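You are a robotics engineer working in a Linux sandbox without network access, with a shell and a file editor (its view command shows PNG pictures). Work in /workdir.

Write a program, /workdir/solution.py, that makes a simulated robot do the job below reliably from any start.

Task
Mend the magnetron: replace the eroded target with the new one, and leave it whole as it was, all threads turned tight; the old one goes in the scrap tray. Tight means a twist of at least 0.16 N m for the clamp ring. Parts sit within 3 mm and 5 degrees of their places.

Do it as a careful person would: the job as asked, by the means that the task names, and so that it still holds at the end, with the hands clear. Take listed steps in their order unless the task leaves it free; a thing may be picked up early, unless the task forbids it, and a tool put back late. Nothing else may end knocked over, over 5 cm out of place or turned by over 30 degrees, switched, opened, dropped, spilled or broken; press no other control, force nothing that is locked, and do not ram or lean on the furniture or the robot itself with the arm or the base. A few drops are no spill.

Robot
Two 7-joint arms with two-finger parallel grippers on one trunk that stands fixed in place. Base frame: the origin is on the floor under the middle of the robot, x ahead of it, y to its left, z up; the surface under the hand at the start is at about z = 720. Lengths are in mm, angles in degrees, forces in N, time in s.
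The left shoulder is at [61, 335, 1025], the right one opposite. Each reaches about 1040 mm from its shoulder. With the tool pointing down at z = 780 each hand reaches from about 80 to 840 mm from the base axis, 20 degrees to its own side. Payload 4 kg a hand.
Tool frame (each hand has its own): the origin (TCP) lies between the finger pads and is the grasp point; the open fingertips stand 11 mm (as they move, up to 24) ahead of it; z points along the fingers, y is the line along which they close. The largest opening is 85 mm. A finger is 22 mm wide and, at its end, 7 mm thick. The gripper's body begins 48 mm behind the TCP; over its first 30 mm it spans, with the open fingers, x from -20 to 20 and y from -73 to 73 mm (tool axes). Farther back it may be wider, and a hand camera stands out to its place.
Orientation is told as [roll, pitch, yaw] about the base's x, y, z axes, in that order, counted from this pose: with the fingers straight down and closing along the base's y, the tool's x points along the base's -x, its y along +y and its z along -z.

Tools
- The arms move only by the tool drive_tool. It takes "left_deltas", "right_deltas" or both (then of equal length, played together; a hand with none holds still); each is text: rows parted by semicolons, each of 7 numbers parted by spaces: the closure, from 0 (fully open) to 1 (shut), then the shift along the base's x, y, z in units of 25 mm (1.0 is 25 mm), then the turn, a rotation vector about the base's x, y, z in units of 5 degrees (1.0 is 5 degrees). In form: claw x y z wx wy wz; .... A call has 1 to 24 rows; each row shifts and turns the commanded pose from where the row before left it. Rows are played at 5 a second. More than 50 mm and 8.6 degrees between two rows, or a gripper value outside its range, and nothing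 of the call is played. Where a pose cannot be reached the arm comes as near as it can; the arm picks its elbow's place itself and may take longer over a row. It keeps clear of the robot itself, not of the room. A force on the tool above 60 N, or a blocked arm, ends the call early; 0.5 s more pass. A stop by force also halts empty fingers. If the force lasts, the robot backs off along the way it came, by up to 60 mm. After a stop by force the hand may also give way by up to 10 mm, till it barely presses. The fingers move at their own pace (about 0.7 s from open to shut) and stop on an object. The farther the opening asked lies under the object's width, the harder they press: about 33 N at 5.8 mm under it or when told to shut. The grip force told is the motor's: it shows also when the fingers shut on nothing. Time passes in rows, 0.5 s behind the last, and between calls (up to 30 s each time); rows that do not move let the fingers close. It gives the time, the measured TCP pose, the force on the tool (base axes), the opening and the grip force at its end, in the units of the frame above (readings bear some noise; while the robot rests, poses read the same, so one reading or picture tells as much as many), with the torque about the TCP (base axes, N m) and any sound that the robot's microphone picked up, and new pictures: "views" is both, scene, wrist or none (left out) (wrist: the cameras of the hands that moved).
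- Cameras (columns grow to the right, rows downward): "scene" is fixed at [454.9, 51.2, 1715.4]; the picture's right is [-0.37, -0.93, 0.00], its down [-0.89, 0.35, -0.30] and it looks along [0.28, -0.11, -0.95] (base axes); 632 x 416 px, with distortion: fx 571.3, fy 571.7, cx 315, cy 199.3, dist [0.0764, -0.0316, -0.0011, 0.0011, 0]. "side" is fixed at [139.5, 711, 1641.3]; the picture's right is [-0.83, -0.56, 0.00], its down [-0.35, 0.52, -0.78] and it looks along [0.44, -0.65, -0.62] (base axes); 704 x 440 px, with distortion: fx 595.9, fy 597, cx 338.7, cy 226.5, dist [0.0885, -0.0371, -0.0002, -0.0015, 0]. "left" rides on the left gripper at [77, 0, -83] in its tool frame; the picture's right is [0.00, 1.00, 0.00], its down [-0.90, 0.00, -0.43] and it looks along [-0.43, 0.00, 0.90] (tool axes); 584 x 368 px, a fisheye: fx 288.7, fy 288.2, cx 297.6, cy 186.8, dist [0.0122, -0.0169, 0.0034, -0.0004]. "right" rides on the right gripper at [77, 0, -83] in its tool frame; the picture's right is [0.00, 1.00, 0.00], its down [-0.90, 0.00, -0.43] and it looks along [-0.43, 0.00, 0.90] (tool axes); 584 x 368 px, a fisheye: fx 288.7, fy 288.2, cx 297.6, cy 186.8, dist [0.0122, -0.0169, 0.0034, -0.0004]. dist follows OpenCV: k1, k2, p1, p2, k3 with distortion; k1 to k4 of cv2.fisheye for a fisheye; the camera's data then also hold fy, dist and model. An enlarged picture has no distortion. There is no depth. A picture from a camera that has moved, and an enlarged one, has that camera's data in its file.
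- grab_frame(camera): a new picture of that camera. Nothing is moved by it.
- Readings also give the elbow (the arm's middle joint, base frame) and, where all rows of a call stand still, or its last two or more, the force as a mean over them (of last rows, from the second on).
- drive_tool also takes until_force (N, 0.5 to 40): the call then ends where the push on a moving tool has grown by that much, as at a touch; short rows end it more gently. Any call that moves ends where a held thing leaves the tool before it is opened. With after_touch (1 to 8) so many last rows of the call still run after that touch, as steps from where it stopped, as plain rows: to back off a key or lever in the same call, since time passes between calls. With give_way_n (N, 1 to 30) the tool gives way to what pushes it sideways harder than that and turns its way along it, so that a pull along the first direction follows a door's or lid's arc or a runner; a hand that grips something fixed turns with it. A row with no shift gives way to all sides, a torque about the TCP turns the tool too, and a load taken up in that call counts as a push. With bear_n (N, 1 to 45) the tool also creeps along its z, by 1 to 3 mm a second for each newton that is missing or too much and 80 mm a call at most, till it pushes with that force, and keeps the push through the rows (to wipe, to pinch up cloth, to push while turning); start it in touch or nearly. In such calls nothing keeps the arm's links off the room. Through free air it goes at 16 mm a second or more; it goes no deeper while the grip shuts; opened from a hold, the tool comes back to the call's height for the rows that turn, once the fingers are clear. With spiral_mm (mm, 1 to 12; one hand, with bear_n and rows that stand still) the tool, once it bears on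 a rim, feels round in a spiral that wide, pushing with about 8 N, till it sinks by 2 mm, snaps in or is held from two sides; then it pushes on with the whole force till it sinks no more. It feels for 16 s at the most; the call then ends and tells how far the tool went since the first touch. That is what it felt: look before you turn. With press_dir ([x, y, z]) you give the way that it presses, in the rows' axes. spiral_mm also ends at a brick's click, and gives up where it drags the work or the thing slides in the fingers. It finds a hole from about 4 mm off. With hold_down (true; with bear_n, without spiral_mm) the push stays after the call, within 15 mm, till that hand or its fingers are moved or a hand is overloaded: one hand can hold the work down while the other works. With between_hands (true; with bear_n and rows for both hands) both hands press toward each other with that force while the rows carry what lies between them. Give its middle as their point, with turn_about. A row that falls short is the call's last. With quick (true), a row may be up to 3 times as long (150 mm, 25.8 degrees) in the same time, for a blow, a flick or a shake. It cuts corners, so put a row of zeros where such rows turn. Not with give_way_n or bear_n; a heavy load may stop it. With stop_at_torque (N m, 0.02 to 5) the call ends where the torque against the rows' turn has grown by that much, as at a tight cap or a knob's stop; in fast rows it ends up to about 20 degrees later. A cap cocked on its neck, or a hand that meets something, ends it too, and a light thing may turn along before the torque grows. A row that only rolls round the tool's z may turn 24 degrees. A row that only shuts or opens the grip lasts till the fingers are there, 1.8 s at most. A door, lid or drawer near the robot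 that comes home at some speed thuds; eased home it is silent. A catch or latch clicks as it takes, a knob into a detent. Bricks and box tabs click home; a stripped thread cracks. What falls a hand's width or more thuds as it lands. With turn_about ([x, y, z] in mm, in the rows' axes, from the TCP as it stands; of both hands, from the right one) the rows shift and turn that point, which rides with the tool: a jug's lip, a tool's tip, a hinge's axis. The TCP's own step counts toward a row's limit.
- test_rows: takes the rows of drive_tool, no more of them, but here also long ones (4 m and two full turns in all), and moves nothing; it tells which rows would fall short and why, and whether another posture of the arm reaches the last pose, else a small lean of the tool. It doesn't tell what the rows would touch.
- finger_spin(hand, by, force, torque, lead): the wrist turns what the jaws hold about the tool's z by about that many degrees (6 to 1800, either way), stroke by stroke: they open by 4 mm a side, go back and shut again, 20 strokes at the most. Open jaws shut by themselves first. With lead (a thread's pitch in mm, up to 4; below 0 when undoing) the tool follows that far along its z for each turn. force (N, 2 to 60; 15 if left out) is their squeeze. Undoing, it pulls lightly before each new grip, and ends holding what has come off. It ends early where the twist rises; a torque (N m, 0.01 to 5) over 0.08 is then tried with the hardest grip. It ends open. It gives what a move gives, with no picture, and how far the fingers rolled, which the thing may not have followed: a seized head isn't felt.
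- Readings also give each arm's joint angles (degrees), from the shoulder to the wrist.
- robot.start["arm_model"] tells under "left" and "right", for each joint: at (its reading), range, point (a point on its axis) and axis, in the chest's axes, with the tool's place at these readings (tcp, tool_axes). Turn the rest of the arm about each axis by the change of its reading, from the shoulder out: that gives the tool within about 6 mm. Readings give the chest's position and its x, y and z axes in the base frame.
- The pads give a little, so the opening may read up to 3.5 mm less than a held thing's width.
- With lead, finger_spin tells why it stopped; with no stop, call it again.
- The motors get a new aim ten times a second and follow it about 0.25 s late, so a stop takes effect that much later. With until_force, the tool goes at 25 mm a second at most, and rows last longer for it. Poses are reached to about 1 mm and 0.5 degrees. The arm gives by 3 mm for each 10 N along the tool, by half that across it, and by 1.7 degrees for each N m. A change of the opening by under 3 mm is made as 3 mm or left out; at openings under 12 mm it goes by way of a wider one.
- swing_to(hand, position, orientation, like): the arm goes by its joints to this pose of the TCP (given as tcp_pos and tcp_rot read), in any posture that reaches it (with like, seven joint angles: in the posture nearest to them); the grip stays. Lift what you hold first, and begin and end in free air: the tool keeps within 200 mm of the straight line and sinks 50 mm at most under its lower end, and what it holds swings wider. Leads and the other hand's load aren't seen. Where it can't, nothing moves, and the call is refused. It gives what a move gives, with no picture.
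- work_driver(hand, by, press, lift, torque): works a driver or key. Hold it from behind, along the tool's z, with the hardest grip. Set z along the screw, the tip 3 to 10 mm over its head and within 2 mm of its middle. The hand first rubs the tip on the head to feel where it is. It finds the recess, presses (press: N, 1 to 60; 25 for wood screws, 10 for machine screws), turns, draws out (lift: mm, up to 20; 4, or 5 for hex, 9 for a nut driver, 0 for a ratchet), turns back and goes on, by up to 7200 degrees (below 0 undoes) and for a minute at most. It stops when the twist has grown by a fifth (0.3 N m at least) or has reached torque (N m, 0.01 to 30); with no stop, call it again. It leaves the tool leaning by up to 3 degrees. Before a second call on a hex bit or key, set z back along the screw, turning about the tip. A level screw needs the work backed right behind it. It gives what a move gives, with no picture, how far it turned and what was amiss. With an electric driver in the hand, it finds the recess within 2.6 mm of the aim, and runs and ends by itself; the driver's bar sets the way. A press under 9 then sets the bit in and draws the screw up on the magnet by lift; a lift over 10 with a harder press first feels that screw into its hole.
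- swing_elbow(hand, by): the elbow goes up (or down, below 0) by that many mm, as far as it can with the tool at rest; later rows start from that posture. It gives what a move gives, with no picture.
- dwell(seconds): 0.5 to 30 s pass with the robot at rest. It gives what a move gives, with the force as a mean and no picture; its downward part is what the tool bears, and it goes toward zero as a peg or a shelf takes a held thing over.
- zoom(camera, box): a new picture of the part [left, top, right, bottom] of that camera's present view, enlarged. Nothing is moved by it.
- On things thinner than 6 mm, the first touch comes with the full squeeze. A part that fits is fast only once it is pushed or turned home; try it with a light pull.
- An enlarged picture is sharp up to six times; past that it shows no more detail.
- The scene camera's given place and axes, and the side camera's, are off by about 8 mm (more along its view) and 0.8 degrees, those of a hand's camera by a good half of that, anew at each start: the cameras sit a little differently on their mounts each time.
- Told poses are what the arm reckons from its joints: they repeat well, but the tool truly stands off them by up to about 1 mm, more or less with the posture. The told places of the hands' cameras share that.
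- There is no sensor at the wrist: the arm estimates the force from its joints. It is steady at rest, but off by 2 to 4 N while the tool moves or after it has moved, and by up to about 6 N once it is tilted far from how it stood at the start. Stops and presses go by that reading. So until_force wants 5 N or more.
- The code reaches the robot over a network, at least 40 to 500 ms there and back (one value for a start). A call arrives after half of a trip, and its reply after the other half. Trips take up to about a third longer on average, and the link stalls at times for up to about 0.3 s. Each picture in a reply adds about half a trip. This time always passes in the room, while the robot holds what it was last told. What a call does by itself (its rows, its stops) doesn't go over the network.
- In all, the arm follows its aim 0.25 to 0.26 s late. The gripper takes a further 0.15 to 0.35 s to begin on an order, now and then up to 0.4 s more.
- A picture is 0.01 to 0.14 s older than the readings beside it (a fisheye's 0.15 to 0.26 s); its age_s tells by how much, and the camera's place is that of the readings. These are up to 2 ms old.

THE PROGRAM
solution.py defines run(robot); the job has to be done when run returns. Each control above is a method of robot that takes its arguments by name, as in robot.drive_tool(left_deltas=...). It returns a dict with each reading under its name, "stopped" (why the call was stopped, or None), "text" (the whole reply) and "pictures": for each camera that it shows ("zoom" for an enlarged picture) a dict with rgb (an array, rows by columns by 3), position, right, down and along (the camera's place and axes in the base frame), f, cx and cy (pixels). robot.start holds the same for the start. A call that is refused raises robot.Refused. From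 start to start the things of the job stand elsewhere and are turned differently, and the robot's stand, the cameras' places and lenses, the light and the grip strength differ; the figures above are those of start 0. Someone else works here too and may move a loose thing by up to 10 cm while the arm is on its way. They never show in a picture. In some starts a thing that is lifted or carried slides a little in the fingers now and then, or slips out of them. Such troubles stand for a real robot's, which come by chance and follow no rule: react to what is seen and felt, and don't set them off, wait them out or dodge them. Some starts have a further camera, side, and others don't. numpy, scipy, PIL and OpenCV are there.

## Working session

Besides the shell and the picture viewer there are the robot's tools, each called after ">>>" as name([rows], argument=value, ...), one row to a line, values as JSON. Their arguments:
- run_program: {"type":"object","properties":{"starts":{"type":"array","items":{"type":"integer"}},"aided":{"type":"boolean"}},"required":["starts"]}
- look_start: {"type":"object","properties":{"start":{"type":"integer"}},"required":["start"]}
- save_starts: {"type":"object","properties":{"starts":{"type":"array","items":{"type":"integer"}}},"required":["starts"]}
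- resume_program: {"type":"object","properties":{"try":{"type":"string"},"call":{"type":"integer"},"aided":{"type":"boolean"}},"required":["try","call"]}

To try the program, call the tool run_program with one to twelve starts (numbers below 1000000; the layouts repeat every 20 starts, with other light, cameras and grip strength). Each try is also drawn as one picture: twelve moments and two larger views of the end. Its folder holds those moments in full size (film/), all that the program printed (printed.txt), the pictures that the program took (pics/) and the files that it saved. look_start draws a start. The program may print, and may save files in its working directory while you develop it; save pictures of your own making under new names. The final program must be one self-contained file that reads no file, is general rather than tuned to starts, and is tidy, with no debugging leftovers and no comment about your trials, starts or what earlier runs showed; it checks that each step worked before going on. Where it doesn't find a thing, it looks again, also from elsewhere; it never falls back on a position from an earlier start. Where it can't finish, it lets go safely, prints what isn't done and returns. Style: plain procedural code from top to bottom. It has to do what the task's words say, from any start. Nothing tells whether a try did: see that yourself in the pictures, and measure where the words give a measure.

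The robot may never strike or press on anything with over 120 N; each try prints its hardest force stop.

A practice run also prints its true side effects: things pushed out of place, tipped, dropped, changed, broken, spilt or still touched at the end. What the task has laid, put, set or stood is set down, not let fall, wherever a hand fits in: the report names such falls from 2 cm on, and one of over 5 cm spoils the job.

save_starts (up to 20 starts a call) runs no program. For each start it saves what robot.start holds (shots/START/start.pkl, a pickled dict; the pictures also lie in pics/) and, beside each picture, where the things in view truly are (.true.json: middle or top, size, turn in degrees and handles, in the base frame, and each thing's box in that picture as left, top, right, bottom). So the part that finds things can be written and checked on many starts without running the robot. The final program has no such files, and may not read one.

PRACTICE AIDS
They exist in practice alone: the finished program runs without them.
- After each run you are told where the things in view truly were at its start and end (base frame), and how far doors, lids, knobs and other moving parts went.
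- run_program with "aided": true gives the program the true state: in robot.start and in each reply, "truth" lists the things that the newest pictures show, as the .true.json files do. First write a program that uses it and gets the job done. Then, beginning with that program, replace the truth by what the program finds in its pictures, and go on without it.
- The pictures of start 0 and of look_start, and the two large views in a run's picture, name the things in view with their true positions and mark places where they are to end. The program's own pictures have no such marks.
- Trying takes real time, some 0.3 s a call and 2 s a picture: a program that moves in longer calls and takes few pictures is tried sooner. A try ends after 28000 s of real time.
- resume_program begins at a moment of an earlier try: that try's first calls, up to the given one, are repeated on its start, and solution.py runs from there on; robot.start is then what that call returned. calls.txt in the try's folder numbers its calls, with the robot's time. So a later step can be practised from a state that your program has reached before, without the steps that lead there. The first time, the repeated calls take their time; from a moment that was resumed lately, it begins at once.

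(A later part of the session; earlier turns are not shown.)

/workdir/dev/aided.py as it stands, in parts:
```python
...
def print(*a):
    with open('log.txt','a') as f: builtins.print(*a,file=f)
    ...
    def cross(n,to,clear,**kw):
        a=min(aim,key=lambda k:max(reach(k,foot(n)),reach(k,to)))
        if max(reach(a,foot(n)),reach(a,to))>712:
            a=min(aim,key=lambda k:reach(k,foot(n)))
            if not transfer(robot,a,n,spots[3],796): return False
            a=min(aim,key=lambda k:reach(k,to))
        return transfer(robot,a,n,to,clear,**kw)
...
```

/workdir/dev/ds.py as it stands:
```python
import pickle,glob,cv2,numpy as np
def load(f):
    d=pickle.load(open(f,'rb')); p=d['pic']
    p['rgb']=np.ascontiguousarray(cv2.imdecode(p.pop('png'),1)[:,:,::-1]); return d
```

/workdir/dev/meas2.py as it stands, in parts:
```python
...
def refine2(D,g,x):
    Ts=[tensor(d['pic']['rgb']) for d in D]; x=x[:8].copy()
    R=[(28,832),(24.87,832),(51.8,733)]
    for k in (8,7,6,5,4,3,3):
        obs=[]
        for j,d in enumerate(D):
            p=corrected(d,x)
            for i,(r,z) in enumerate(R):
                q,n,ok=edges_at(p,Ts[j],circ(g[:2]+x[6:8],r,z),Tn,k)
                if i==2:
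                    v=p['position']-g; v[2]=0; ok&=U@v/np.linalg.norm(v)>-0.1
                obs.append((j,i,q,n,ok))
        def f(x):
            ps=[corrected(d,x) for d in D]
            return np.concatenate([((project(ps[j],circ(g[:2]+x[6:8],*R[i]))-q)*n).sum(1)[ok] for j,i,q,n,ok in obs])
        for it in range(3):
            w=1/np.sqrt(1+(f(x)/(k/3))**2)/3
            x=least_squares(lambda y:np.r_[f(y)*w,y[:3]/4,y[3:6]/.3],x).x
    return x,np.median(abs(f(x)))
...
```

```bash
cd /workdir; cat > dev/see.py <<'E'
import cv2
import numpy as np
from scipy.ndimage import map_coordinates
from scipy.spatial.transform import Rotation as Rot

TABLE = 720.0
UP = np.array([0.0, 0.0, 1.0])
DOWN = np.diag([-1.0, 1.0, -1.0])

OUTLINE = {
    "cathode": [(0, 0), (52, 0), (52, 13), (29.6, 13), (29.6, 26), (26.25, 26), (26.25, 45), (22.75, 45),
                (22.75, 51), (21.6, 51), (21.6, 64), (19.6, 64), (19.6, 62), (0, 62)],
    "stand": [(0, 0), (26, 0), (26, 4), (13, 4), (13, 24), (0, 24)],
    "old target": [(0, 0), (19, 0), (19, 8), (0, 8)],
    "new target": [(0, 0), (19, 0), (19, 8), (0, 8)],
    "ring": [(21.5, 0), (25, 0), (25, 19), (16, 19), (16, 16), (21.5, 16)],
    "shield": [(27, 0), (29.6, 0), (29.6, 52), (21.5, 52), (20.25, 58), (18, 58), (18, 50), (27, 50)],
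    "chimney": [(21.75, 0), (25, 0), (28, 34), (24.9, 34)],
}
SEAT = {"cathode": 0, "old target": 62, "new target": 62, "ring": 54, "shield": 26, "chimney": 78}


def unit(v):
    return v / (np.linalg.norm(v, axis=-1, keepdims=True) + 1e-12)


def project(pic, points):
    d = np.asarray(points, float) - pic["position"]
    x, y, z = d @ pic["right"], d @ pic["down"], d @ pic["along"]
    k = pic.get("dist")
    if pic.get("model") == "fisheye":
        r = np.hypot(x, y) + 1e-9
        t = np.arctan2(r, z)
        scale = t * np.polyval([k[3], k[2], k[1], k[0], 1], t * t) / r
        u, v, seen = x * scale, y * scale, t < 1.25
    else:
        u, v = x / np.maximum(z, 1), y / np.maximum(z, 1)
        r2 = u * u + v * v
        seen = (z > 1) & (r2 < 1)
        if k is not None:
            g = np.polyval([k[4], k[1], k[0], 1], r2)
            u, v = (u * g + 2 * k[2] * u * v + k[3] * (r2 + 2 * u * u),
                    v * g + k[2] * (r2 + 2 * v * v) + 2 * k[3] * u * v)
    pixels = np.stack([pic["cx"] + pic["f"] * u, pic["cy"] + pic.get("fy", pic["f"]) * v], -1)
    return np.where(seen[..., None], pixels, -1e4)


def shape_of(*pieces):
    outlines = [np.array(OUTLINE[name], float) + [0, z] for name, z in pieces]
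    solid = np.zeros((600, 280), np.uint8)
    for outline in outlines:
        cv2.fillPoly(solid, [np.round(outline * 4).astype(np.int32)], 1)
    return {"outlines": outlines, "solid": cv2.erode(solid, np.ones((5, 5), np.uint8)) > 0}


def frame_of(axis):
    side = unit(np.cross(axis, [0.31, 0.83, 0.46]))
    return np.stack([side, np.cross(axis, side), axis], 1)


def contour(shape, foot, axis, eye, spacing, ids=False):
    frame = frame_of(axis)
    eye = (eye - foot) @ frame
    distance, bearing = np.hypot(*eye[:2]), np.arctan2(eye[1], eye[0])
    points, tangents, tags = [], [], []
    for outline in shape["outlines"]:
        for (r, z), (r2, z2) in zip(outline, np.roll(outline, -1, 0)):
            if r > 0:
                a = np.arange(0, 2 * np.pi, spacing / r)
                points.append(np.stack([r * np.cos(a), r * np.sin(a), np.full_like(a, z)], 1))
                tangents.append(np.stack([-np.sin(a), np.cos(a), 0 * a], 1))
                tags += [(r, z, 0)] * len(a)
            reach = r + (r2 - r) * (eye[2] - z) / max(z2 - z, 1e-9)
            if z2 - z > 5 and abs(reach) < distance:
                t = np.arange(spacing / 2, z2 - z, spacing)[:, None] / (z2 - z)
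                for a in bearing + np.arccos(reach / distance) * np.array([-1, 1]):
                    start, end = np.array([[q * np.cos(a), q * np.sin(a), h] for q, h in ((r, z), (r2, z2))])
                    points.append(start + t * (end - start))
                    tangents.append(np.tile(unit(end - start), (len(t), 1)))
                    tags += [(r, z, 1)] * len(t)
    points, tangents = np.concatenate(points), np.concatenate(tangents)
    rays = points[:, None] + unit(eye - points)[:, None] * np.arange(1, 130, 1.5)[:, None]
    rows = np.clip(rays[..., 2] * 4 + 0.5, -1, 599).astype(int) - (rays[..., 2] < 0)
    columns = np.clip(np.hypot(rays[..., 0], rays[..., 1]) * 4 + 0.5, 0, 279).astype(int)
    seen = ~shape["solid"][rows, columns].any(1)
    out = foot + points[seen] @ frame.T, tangents[seen] @ frame.T
    return out + (np.array(tags)[seen],) if ids else out


def outline_in(pic, points, tangents):
    pixels = project(pic, points)
    along = unit(project(pic, points + 0.1 * tangents) - pixels)
    return pixels, np.stack([along[..., 1], -along[..., 0]], -1)


def sample(image, pixels):
    return map_coordinates(image, [pixels[..., 1], pixels[..., 0]], order=1)


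def edge_tensor(pic):
    if "tensor" not in pic:
        smooth = cv2.GaussianBlur(16 * np.sqrt(pic["rgb"].astype(np.float32)), (0, 0), 1.0)
        gx, gy = cv2.Sobel(smooth, -1, 1, 0) / 8, cv2.Sobel(smooth, -1, 0, 1) / 8
        pic["tensor"] = (gx * gx).sum(2), (gx * gy).sum(2), (gy * gy).sum(2)
    return pic["tensor"]


def scan(pic, shape, foot, axis, radius, step, keep=3):
    xx, xy, yy = edge_tensor(pic)
    blur = 0.6 * step * pic["f"] / np.linalg.norm(foot - pic["position"])
    field = [cv2.GaussianBlur(f / (xx + yy + 9), (0, 0), blur) for f in (xx - yy, 2 * xy)]
    points, tangents = contour(shape, foot, axis, pic["position"], 5.0)
    normal = outline_in(pic, points, tangents)[1]
    span = np.arange(-radius, radius + 0.1, step)
    shifts = np.stack(np.meshgrid(span, span, [0.0]), -1)[:, :, 0]
    pixels = project(pic, points + shifts[:, :, None]).astype(np.float32).reshape(len(span) ** 2, -1, 2)
    cos2, sin2 = (cv2.remap(f, pixels, None, cv2.INTER_LINEAR) for f in field)
    scores = (cos2 @ (normal[:, 0] ** 2 - normal[:, 1] ** 2) + sin2 @ (2 * normal[:, 0] * normal[:, 1]))
    scores = scores.reshape(len(span), -1) / len(points)
    peaks = np.argwhere(scores == cv2.dilate(scores, np.ones((3, 3), np.uint8)))
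    return sorted(((scores[i, j], foot + shifts[i, j], axis) for i, j in peaks), key=lambda c: -c[0])[:keep]


def nearest_edges(pic, points, tangents, window):
    pixels, normal = outline_in(pic, points, tangents)
    scale = pic["f"] / np.linalg.norm(points.mean(0) - pic["position"])
    reach = max(window * scale, 1.0)
    offsets = np.arange(-np.ceil(2 * reach) - 1, np.ceil(2 * reach) + 1.5) / 2
    xx, xy, yy = (sample(t, pixels[:, None] + normal[:, None] * offsets[:, None]) for t in edge_tensor(pic))
    nx, ny = normal[:, :1], normal[:, 1:]
    across = np.maximum(xx * nx * nx + 2 * xy * nx * ny + yy * ny * ny, 0)
    slope = np.sqrt(across)
    before, here, after = slope[:, :-2], slope[:, 1:-1], slope[:, 2:]
    is_edge = (here >= before) & (here > after) & (across > 0.85 * (xx + yy))[:, 1:-1]
    strength = is_edge * here / (here + 3)
    rows, best = np.arange(len(points)), (strength * np.exp(-0.5 * (offsets[1:-1] / reach) ** 2)).argmax(1)
    a, b, c = before[rows, best], here[rows, best], after[rows, best]
    offset = offsets[best + 1] + 0.25 * np.clip((a - c) / (a - 2 * b + c - 1e-9), -1, 1)
    return pixels, normal, offset, strength[rows, best], scale


def fit(pics, shape, foot, axis, slack, windows=(2.5, 2, 1.5, 1, 0.7, 0.5, 0.5)):
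    frame = frame_of(axis)
    half = max(o[:, 1].max() for o in shape["outlines"]) / 2
    middle, x = foot + half * axis, np.zeros(5)
    for window in windows:
        rows, sides, agreement = [np.diag(1 / np.array(slack, float))], [-x / slack], []
        for pic in pics:
            points, tangents = contour(shape, foot, axis, pic["position"], 2.5)
            pixels, normal, offset, strength, scale = nearest_edges(pic, points, tangents, window)
            motions = [np.broadcast_to(e, points.shape) for e in np.eye(3)]
            motions += [np.radians(np.cross(frame[:, k], points - foot - half * axis)) for k in (0, 1)]
            slopes = np.stack([((project(pic, points + 0.01 * m) - pixels) * normal).sum(1) * 100 for m in motions], 1)
            closeness = 1 / (1 + (offset / max(window * scale, 1.0) / 0.6) ** 2)
            weight = np.sqrt(strength * closeness) / (scale * window * 1.5)
            rows.append(slopes * weight[:, None])
            sides.append(offset * weight)
            agreement.append((strength * closeness).mean())
        x = x + np.linalg.lstsq(np.concatenate(rows), np.concatenate(sides), rcond=None)[0]
        axis = Rot.from_rotvec(frame[:, :2] @ x[3:], degrees=True).apply(frame[:, 2])
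        foot = middle + x[:3] - half * axis
    return float(np.mean(agreement)), foot, axis
E
cat > dev/t1.py <<'E'
import sys; sys.path.insert(0,'/workdir/dev')
from see import *
from ds import *
import time
np.set_printoptions(suppress=True,linewidth=170,precision=2)
def tool(d):
    h=d['hand']; return np.array(d['now'][h+'_tcp_pos']),Rot.from_euler('xyz',d['now'][h+'_tcp_rot'],degrees=True).as_matrix()@DOWN
def corrected(d,Q,s):
    t,A=tool(d); p=dict(d['pic']); M=A@Q@A.T
    p['position']=t+M@(p['position']-t)+A@s
    for k in ('right','down','along'): p[k]=M@p[k]
    return p
GUN=lambda:shape_of(*[(n,SEAT[n]) for n in ('cathode','old target','ring','shield','chimney')])
def draw(p,shape,foot,axis,col=(0,255,0),im=None):
    im=p['rgb'][:,:,::-1].copy() if im is None else im
    P,T=contour(shape,foot,axis,p['position'],2.5)
    for u in project(p,P): cv2.circle(im,(int(u[0]*16),int(u[1]*16)),14,col,-1,cv2.LINE_AA,4)
    return im
def calib(D,g,verbose=False):
    S=GUN(); Q=np.eye(3); s=np.zeros(3)
    for rep in range(2):
        obs=[]
        for d in D:
            p=corrected(d,Q,s)
            if rep==0:
                C=sum((scan(p,S,g+UP*z,UP,14,1.5,2) for z in (-9,-4.5,0,4.5,9)),[]); C.sort(key=lambda c:-c[0])
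                sc,f,a=max((fit([p],S,c[1],UP,[10,10,10,1,1]) for c in C[:3]),key=lambda c:c[0])
            else: sc,f,a=fit([p],S,g,UP,[10,10,10,1,1])
            t,A=tool(d); obs.append((t,A,A.T@(f+a*60-t),A.T@a,sc))
            if verbose: print('  ',round(sc,2),A.T@(f+a*60-g-UP*60),np.degrees(A.T@a)[:2])
        u=unit(sum(o[3] for o in obs)); v=unit(sum(o[1].T@UP for o in obs))
        q=Rot.from_rotvec(np.cross(u,v)).as_matrix()
        M=np.concatenate([np.hstack([A,-np.eye(3)[:,:2]]) for t,A,*_ in obs])
        b=np.concatenate([UP*(TABLE+60)-t-A@q@p for t,A,p,*_ in obs])
        x=np.linalg.lstsq(M,b,rcond=None)[0]; res=(M@x-b).reshape(-1,3)
        Q=q@Q; s=q@s+x[:3]; g=np.r_[x[3:],TABLE]
    return Q,s,g,res,[o[4] for o in obs]
if __name__=='__main__':
    cal={}
    for run in sorted(glob.glob('/workdir/runs/01[01]_*')):
        D=[load(f) for f in sorted(glob.glob(run+'/ds_00[1-4].pkl'))]
        g=np.array([t for t in D[0]['truth'] if t['name']=='gun chimney'][0]['centre']); g[2]=TABLE
        t0=time.time(); Q,s,g2,res,sc=calib(D,g)
        print(run[-8:],D[0]['hand'][0],'s',s,'rot',Rot.from_matrix(Q).as_rotvec(degrees=True),'g',(g2-g)[:2],'res',abs(res).max(0),np.array(sc),'%.1fs'%(time.time()-t0))
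        cal[run]=(Q,s,g2,D[0]['hand'])
        if run.endswith('start5'): cv2.imwrite('/workdir/pics/m.png',np.hstack([draw(corrected(d,Q,s),GUN(),g2,UP) for d in D[:3]]))
    pickle.dump(cal,open('/workdir/dev/cal2.pkl','wb'))
E
python3 dev/t1.py
```

```text
0_start1 r s [-0.96  3.54 -4.19] rot [-0.35  0.1   0.  ] g [-0.14 -0.15] res [0.26 0.28 0.2 ] [0.57 0.54 0.51 0.55] 1.7s
0_start2 l s [-3.05  1.38 -7.18] rot [-0.27 -0.05  0.  ] g [ 0.47 -0.66] res [0.18 0.34 0.15] [0.55 0.59 0.58 0.58] 1.7s
0_start3 r s [ 0.69  4.22 -7.41] rot [ 0.01 -0.14  0.  ] g [ 0.18 -0.  ] res [0.06 0.09 0.28] [0.56 0.57 0.55 0.57] 1.6s
1_start0 r s [ 0.74 -1.53 -1.48] rot [-0.34  0.28 -0.  ] g [0.42 0.7 ] res [0.28 0.25 0.62] [0.59 0.57 0.56 0.59] 1.7s
_start10 l s [ 5.55 -4.04  1.8 ] rot [-0.01 -0.23 -0.  ] g [-0.02  0.36] res [0.53 0.68 0.48] [0.54 0.53 0.54 0.53] 1.7s
_start11 r s [-1.85 -2.78  2.8 ] rot [-0.16  0.4  -0.  ] g [ 0.16 -0.63] res [0.14 0.21 0.26] [0.58 0.56 0.55 0.59] 1.7s
_start12 r s [-5.87 -1.    0.25] rot [-0.37  0.22 -0.  ] g [-0.22 -0.38] res [0.84 0.51 0.52] [0.56 0.54 0.51 0.55] 1.8s
_start13 l s [ 5.78  1.38 -9.51] rot [ 0.5  -0.35  0.  ] g [-0.19  0.19] res [0.2  0.15 0.06] [0.57 0.57 0.58 0.58] 1.6s
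_start14 r s [ 2.33 -1.04 -3.74] rot [ 0.25 -0.07  0.  ] g [ 0.47 -0.04] res [0.49 0.66 0.74] [0.57 0.58 0.57 0.61] 1.6s
1_start4 r s [-4.25  6.46  6.97] rot [-0.09 -0.15  0.  ] g [0.32 0.21] res [0.44 0.42 0.13] [0.57 0.61 0.58 0.58] 1.7s
1_start5 r s [-6.71 -1.42  4.44] rot [0.02 0.19 0.  ] g [0.5  0.02] res [0.26 0.66 1.5 ] [0.58 0.59 0.56 0.57] 1.7s
1_start6 l s [-0.2  -2.07 -2.72] rot [ 0.13 -0.48 -0.  ] g [0.29 0.09] res [0.35 0.18 0.53] [0.58 0.59 0.54 0.56] 1.9s
1_start7 l s [-3.02 -1.65 -1.3 ] rot [-0.4  -0.18 -0.  ] g [0.3  0.07] res [0.49 0.25 0.32] [0.58 0.6  0.56 0.57] 1.8s
1_start8 r s [-0.81  0.27  0.42] rot [ 0.14  0.48 -0.  ] g [-0.23 -0.54] res [0.34 0.61 0.81] [0.55 0.54 0.54 0.56] 2.0s
1_start9 l s [2.34 8.38 4.34] rot [0.12 0.05 0.  ] g [0.32 0.05] res [0.17 0.28 1.14] [0.58 0.59 0.57 0.57] 1.7s
```

View /workdir/pics/m.png

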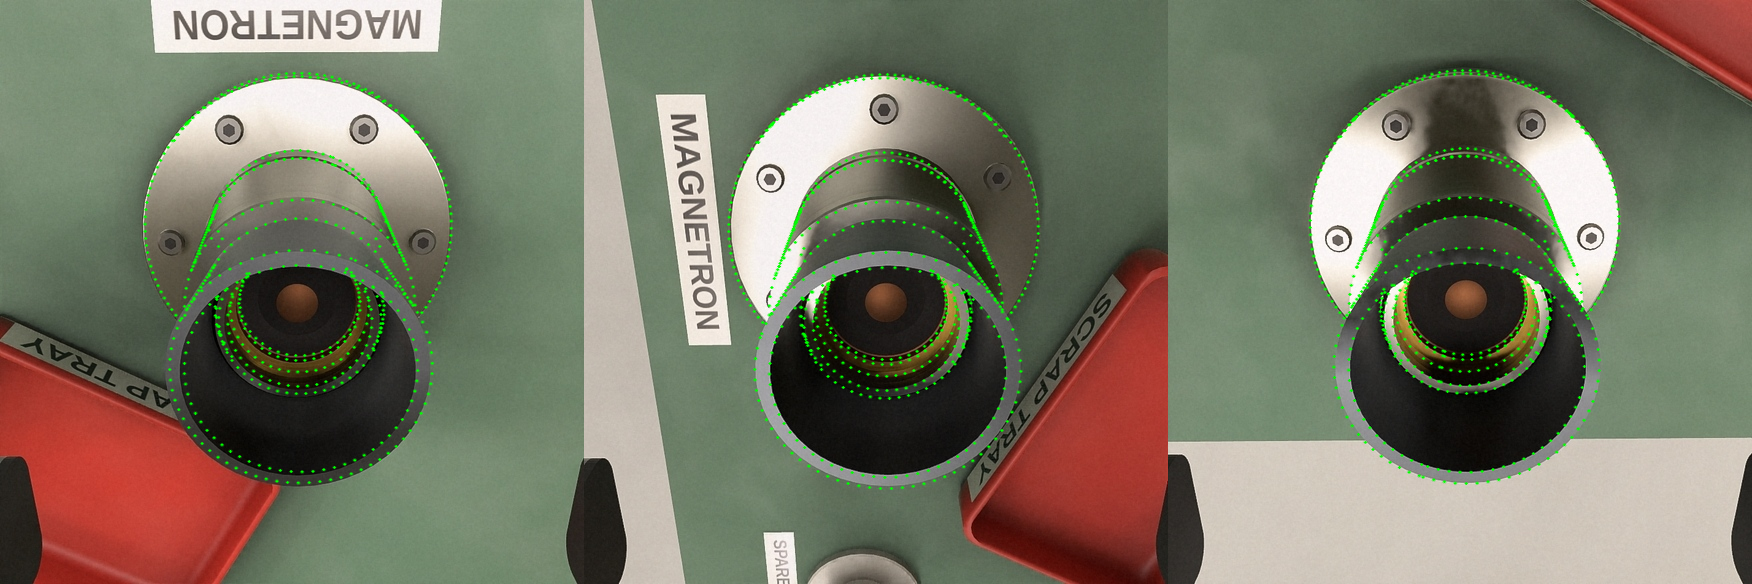

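```bash
cd /workdir; grep -h "j7" runs/011_start*/log.txt | awk '{print $1,$2,$3}' | sort | uniq -c | head; cat > dev/move0.py <<'E'

now, aim, told, claw, mount = {}, {}, {}, {}, {}
SIDE = {"left": 1, "right": -1}


def attitude(pose):
    return Rot.from_euler("yz", [pose[4], pose[3]], degrees=True)


def tool(hand):
    turn = Rot.from_euler("xyz", now[hand + "_tcp_rot"], degrees=True)
    return np.array(now[hand + "_tcp_pos"], float), turn.as_matrix() @ DOWN


def take_up_aim(hand, yaw_guess):
    roll, lean, yaw = now[hand + "_tcp_rot"]
    told[hand] = Rot.from_euler("xyz", [roll, lean, yaw], degrees=True)
    aim[hand] = np.r_[now[hand + "_tcp_pos"], yaw + 360 * round((yaw_guess - yaw) / 360), lean]


def play(robot, hand, poses, **options):
    for first in range(0, len(poses), 24):
        rows, yaw = [], aim[hand][3]
        for pose in poses[first:first + 24]:
            turn = (attitude(pose) * told[hand].inv()).as_rotvec(degrees=True)
            rows.append(" ".join("%.4f" % v for v in [claw[hand], *(pose[:3] - aim[hand][:3]) / 25, *turn / 5]))
            aim[hand], told[hand] = pose, attitude(pose)
        now.update(robot.drive_tool(**{hand + "_deltas": ";".join(rows)}, **options))
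        if now["stopped"]:
            take_up_aim(hand, (yaw + aim[hand][3]) / 2)
            return now["stopped"]
    return None


def go(robot, hand, position=None, yaw=None, lean=None, step=40, **options):
    start = aim[hand]
    end = np.r_[start[:3] if position is None else position, start[3] if yaw is None else yaw,
                start[4] if lean is None else lean]
    shift, (spin, swing) = np.linalg.norm(end[:3] - start[:3]), abs(end[3:] - start[3:])
    only_rolls = shift < 3 and max(abs(start[4]), abs(end[4])) < 0.01
    count = int(np.ceil(max(1, shift / step, np.hypot(spin, swing) / (14 if only_rolls else 7.5))))
    return play(robot, hand, list(np.linspace(start, end, count + 1)[1:]), **options)


def set_fingers(robot, hand, opening):
    claw[hand] = 1 - min(opening, 85) / 85
    play(robot, hand, [aim[hand]])
    return now[hand + "_opening"]
E
cat > dev/x1.py <<'E'

import pickle, builtins
def log(*a):
    with open('log.txt','a') as f: builtins.print(*a,file=f)
np.set_printoptions(suppress=True,linewidth=170,precision=2)
W={}; N=[0]; lens={}
NAME={'chimney':'gun chimney','shield':'ground shield','ring':'clamp ring','old target':'eroded target','new target':'target'}
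GRIP={'chimney':31,'shield':42,'ring':25,'old target':26,'new target':26}
def brief(tag,h):
    r=now
    log('%-10s'%tag,'t',r['time'],'aim',aim[h],'p',r[h+'_tcp_pos'],'r',r[h+'_tcp_rot'],'F',r[h+'_force'],'op',r[h+'_opening'],'j',r[h+'_joint angles'],(r['stopped'] or '')[:70])
def record(tag,h,pic,r):
    N[0]+=1
    d={k:v for k,v in pic.items() if k!='rgb'}; d['png']=cv2.imencode('.jpg',pic['rgb'][:,:,::-1],[1,97])[1]
    pickle.dump(dict(tag=tag,hand=h,pic=d,truth=r.get('truth'),now={k:v for k,v in now.items() if k.startswith(('left','right','time'))}),open('ds_%03d.pkl'%N[0],'wb'))
    for t in r.get('truth') or []: W[t['name']]=t
def look(robot,h,X,rad,tag):
    p,A=tool(h); c=dict(lens[h]); c['position']=p+A@mount[h][0]; c['right'],c['down'],c['along']=(A@mount[h][1]).T
    u=project(c,X); s=rad/np.linalg.norm(X-c['position'])*c['f']
    box=[int(max(0,u[0]-s)),int(max(0,u[1]-s)),int(min(584,u[0]+s)),int(min(368,u[1]+s))]
    r=robot.zoom(camera=h,box=box); record(tag,h,r['pictures']['zoom'],r)
def at(p,z): return np.array([p[0],p[1],z],float)
def cen(n): return np.array(W[NAME[n]]['centre'],float)
def tr(n):
    t=W[NAME[n]]; return '%s %s yaw %s tilt %s %s'%(n,t['centre'],t['yaw'],t['tilt'],t['foot_top_z'])
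def dims(n):
    o=np.array(OUTLINE[n],float); return o[:,0].max(),o[:,1].max()
def shift(robot,h,n,to,yaw=0,clear=815):
    r,H=dims(n); c=cen(n); g=GRIP[n]-(2 if n=='ring' else 0)
    go(robot,h,at(aim[h],880)); go(robot,h,at(c,880),yaw,0); set_fingers(robot,h,2*r+16)
    go(robot,h,c+UP*(g-H/2),step=10,until_force=12); set_fingers(robot,h,0)
    go(robot,h,at(aim[h],clear+g),step=10); go(robot,h,at(to,clear+g),step=15); go(robot,h,at(to,TABLE+g+6),step=10)
    go(robot,h,at(to,TABLE+g-4),step=2,until_force=6); set_fingers(robot,h,2*r+16); go(robot,h,at(aim[h],850))
    look(robot,h,at(to,TABLE+H/2),r+35,'placed '+n)
def over(robot,h,n,spot,times):
    r,H=dims(n); s=SIDE[h]; Y=90*s; u=np.array([0,s,0.]); axis=UP.copy()
    for k in range(times):
        c=cen(n); w=u*np.sin(np.radians(50))+UP*np.cos(np.radians(50)); a=axis*np.sign(axis@w)
        p=c+a*(GRIP[n]-H/2)+6*(w-(w@a)*a)
        go(robot,h,at(aim[h],850)); go(robot,h,p+w*60+UP*20,Y,50); set_fingers(robot,h,2*r+20); brief('pre',h)
        go(robot,h,p+w*35); go(robot,h,p,step=5,until_force=12); brief('at',h); set_fingers(robot,h,0); brief('shut',h)
        go(robot,h,aim[h][:3]+UP*25,step=8); look(robot,h,c+UP*25,r+30,'held50 '+n); log('   ',tr(n))
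        Q=Rot.from_rotvec(np.cross(u,UP)*np.pi/2); axis=Q.apply(axis); off=Q.apply(p-c)
        c2=at(spot,TABLE+(H/2 if abs(axis[2])>.5 else r))
        go(robot,h,c2+off+UP*22,lean=-40); brief('turned',h); look(robot,h,c2+UP*22,r+30,'held-40 '+n); log('   ',tr(n))
        go(robot,h,c2+off+UP*6,step=8); go(robot,h,c2+off-UP*4,step=2,until_force=7); brief('down',h); log('    dz',tool(h)[0][2]-(c2+off)[2])
        set_fingers(robot,h,2*r+20); go(robot,h,aim[h][:3]+UP*50-u*30); go(robot,h,at(c2,c2[2]+75),lean=0)
        look(robot,h,c2,r+40,'turned%d %s'%(k+1,n)); log('==',tr(n),'want',c2)
        if k<times-1 or n=='old target':
            for y in ((0,180) if abs(axis[2])<.5 else (0,)):
                go(robot,h,at(cen(n),cen(n)[2]+75),y*s); look(robot,h,cen(n),r+40,'turned%d %s'%(k+1,n))
            go(robot,h,at(cen(n)+[60*(k-1),0,0],980),0); q=robot.grab_frame(camera=h); record('wide%d %s'%(k+1,n),h,q['pictures'][h],q); log('==',tr(n))
def run(robot):
    now.update(robot.start)
    for t in robot.start['truth']: W[t['name']]=t
    for h in SIDE:
        take_up_aim(h,0); claw[h]=0; c=robot.start['pictures'][h]; p,A=tool(h)
        mount[h]=(A.T@(c['position']-p),A.T@np.array([c['right'],c['down'],c['along']]).T); lens[h]={k:c[k] for k in ('f','fy','cx','cy','dist','model')}
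    g=at(cen('ring'),TABLE); h='right' if g[1]<30 else 'left'; o='left' if h=='right' else 'right'; s=SIDE[h]
    go(robot,o,[380,-s*400,1020],0,0); go(robot,h,at(g,aim[h][2]),0,0)
    for a in (0,90,180,270):
        go(robot,h,g+UP*165,s*a); look(robot,h,g+UP*60,75,'calib')
    go(robot,h,yaw=0)
    spot=g+[-240,s*40,0]
    park={'chimney':g+[-20,130,0],'shield':g+[60,-100,0],'ring':g+[-110,-100,0]}
    if h=='left': park={'chimney':g+[110,-60,0],'shield':g+[-100,-100,0],'ring':g+[-110,60,0]}
    for n in ('chimney','shield','ring','old target'):
        if n=='ring':
            go(robot,h,at(g,880)); set_fingers(robot,h,64); go(robot,h,g+UP*77,step=10)
            for k in range(5):
                set_fingers(robot,h,62); go(robot,h,yaw=min(0,230*s)); set_fingers(robot,h,0); go(robot,h,aim[h][:3]+UP*2*230/360,max(0,230*s)); brief('undo',h)
            set_fingers(robot,h,62); go(robot,h,g+UP*120); go(robot,h,yaw=0); look(robot,h,g+UP*70,60,'ring loose')
        shift(robot,h,n,spot)
        over(robot,h,n,spot,4 if n!='old target' else 2)
        if n!='old target': shift(robot,h,n,park[n],clear=830)
    go(robot,h,at(g,900),0,0); look(robot,h,g+UP*50,65,'bare')
    go(robot,h,g+[70,0,110],0,-30); look(robot,h,g+UP*50,55,'bare')
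    go(robot,h,at(g,950),0,0)
E
cat dev/see.py dev/move0.py dev/x1.py > solution.py
```

```text
     20 do up l
     20 do up r
      3 missed r t
      5 spin l t
      5 spin r t
     34 stop l t
     47 stop r t
     20 undo l t
     29 undo r t
```

>>> run_program(starts=[0,6], aided=true)

```text
start 0: the program ran to its end; ended at 819 s after 409 calls; force stops 0; side effects: sg ring is still touched; picture: runs/014_start0/film.png
truly, at the start (base frame, mm): target middle [590.0, -210.0, 748.0], turned -90.0 degrees; ground shield middle [600.0, -40.0, 775.0], turned -90.0 degrees; gun chimney middle [600.0, -40.0, 815.0], turned -90.0 degrees; clamp ring middle [600.0, -40.0, 784.0], turned -90.0 degrees; eroded target middle [600.0, -40.0, 786.0], turned -90.0 degrees; scrap top [746.0, -127.0, 724.0], turned -90.0 degrees; coated wafer middle [555.0, -450.0, 755.0], turned 0.0 degrees; dummy wafer middle [585.0, -450.0, 755.0], turned 0.0 degrees; baffle disc middle [615.0, -450.0, 755.0], turned 0.0 degrees; thumb nut middle [555.0, 310.0, 726.0], turned -90.0 degrees; coated wafer middle [645.0, -450.0, 755.0], turned 0.0 degrees; coated wafer middle [675.0, -450.0, 755.0], turned 0.0 degrees; thumb nut middle [555.0, 375.0, 726.0], turned -90.0 degrees
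truly, at the end (base frame, mm): target middle [590.0, -210.0, 748.0], turned -90.0 degrees; ground shield middle [659.0, -141.0, 749.0], turned -82.0 degrees; gun chimney middle [580.0, 89.0, 737.0], turned -81.0 degrees; clamp ring middle [51.0, -92.0, 165.0], turned -1.0 degrees; eroded target middle [360.0, -81.0, 724.0], turned 109.0 degrees; scrap top [746.0, -127.0, 724.0], turned -90.0 degrees; scrap tray middle [746.0, -127.0, 732.0], turned -90.0 degrees; thumb nut middle [555.0, 375.0, 726.0], turned -90.0 degrees; ceramic insulator middle [555.0, 445.0, 729.0], turned -90.0 degrees; thumb nut middle [555.0, 310.0, 726.0], turned -90.0 degrees; ceramic insulator middle [555.0, 505.0, 729.0], turned -90.0 degrees; magnetron leaflet middle [938.0, -27.0, 853.0], turned -97.0 degrees; emitter block middle [630.0, 455.0, 727.0], turned -86.0 degrees; water cap middle [640.0, 340.0, 731.0], turned -90.0 degrees

start 6: the program crashed; ended at 251 s after 145 calls; force stops 0; side effects: sg chimney on the floor; picture: runs/014_start6/film.png
truly, at the start (base frame, mm): target middle [590.0, -110.0, 748.0], turned -90.0 degrees; ground shield middle [600.0, 60.0, 775.0], turned -90.0 degrees; gun chimney middle [600.0, 60.0, 815.0], turned -90.0 degrees; clamp ring middle [600.0, 60.0, 784.0], turned -90.0 degrees; eroded target middle [600.0, 60.0, 786.0], turned -90.0 degrees; scrap top [552.0, 247.0, 724.0], turned -73.0 degrees; scrap tray middle [552.0, 247.0, 732.0], turned -73.0 degrees; thumb nut middle [555.0, 410.0, 726.0], turned -90.0 degrees; thumb nut middle [555.0, 475.0, 726.0], turned -90.0 degrees; water cap middle [640.0, 440.0, 731.0], turned -90.0 degrees; ceramic insulator middle [555.0, 545.0, 729.0], turned -90.0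 degrees; coated wafer middle [555.0, -350.0, 755.0], turned 0.0 degrees; dummy wafer middle [585.0, -350.0, 755.0], turned 0.0 degrees
truly, at the end (base frame, mm): target middle [590.0, -110.0, 748.0], turned -90.0 degrees; ground shield middle [600.0, 60.0, 775.0], turned -90.0 degrees; gun chimney middle [-555.0, -91.0, 26.0], turned -170.0 degrees; clamp ring middle [600.0, 60.0, 784.0], turned -90.0 degrees; eroded target middle [600.0, 60.0, 786.0], turned -90.0 degrees; scrap top [552.0, 247.0, 724.0], turned -73.0 degrees; coated wafer middle [555.0, -350.0, 755.0], turned 0.0 degrees; dummy wafer middle [585.0, -350.0, 755.0], turned 0.0 degrees; baffle disc middle [615.0, -350.0, 755.0], turned 0.0 degrees; coated wafer middle [645.0, -350.0, 755.0], turned 0.0 degrees; coated wafer middle [675.0, -350.0, 755.0], turned 0.0 degrees
Traceback (most recent call last):
  File "solution.py", line 284, in run
    over(robot,h,n,spot,4 if n!='old target' else 2)
    ~~~~^^^^^^^^^^^^^^^^^^^^^^^^^^^^^^^^^^^^^^^^^^^^
  File "solution.py", line 252, in over
    go(robot,h,aim[h][:3]+UP*25,step=8); look(robot,h,c+UP*25,r+30,'held50 '+n); log('   ',tr(n))
                                         ~~~~^^^^^^^^^^^^^^^^^^^^^^^^^^^^^^^^^^
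  File "solution.py", line 231, in look
    r=robot.zoom(camera=h,box=box); record(tag,h,r['pictures']['zoom'],r)
Refused: -47 is not a number from 0 to 368
```

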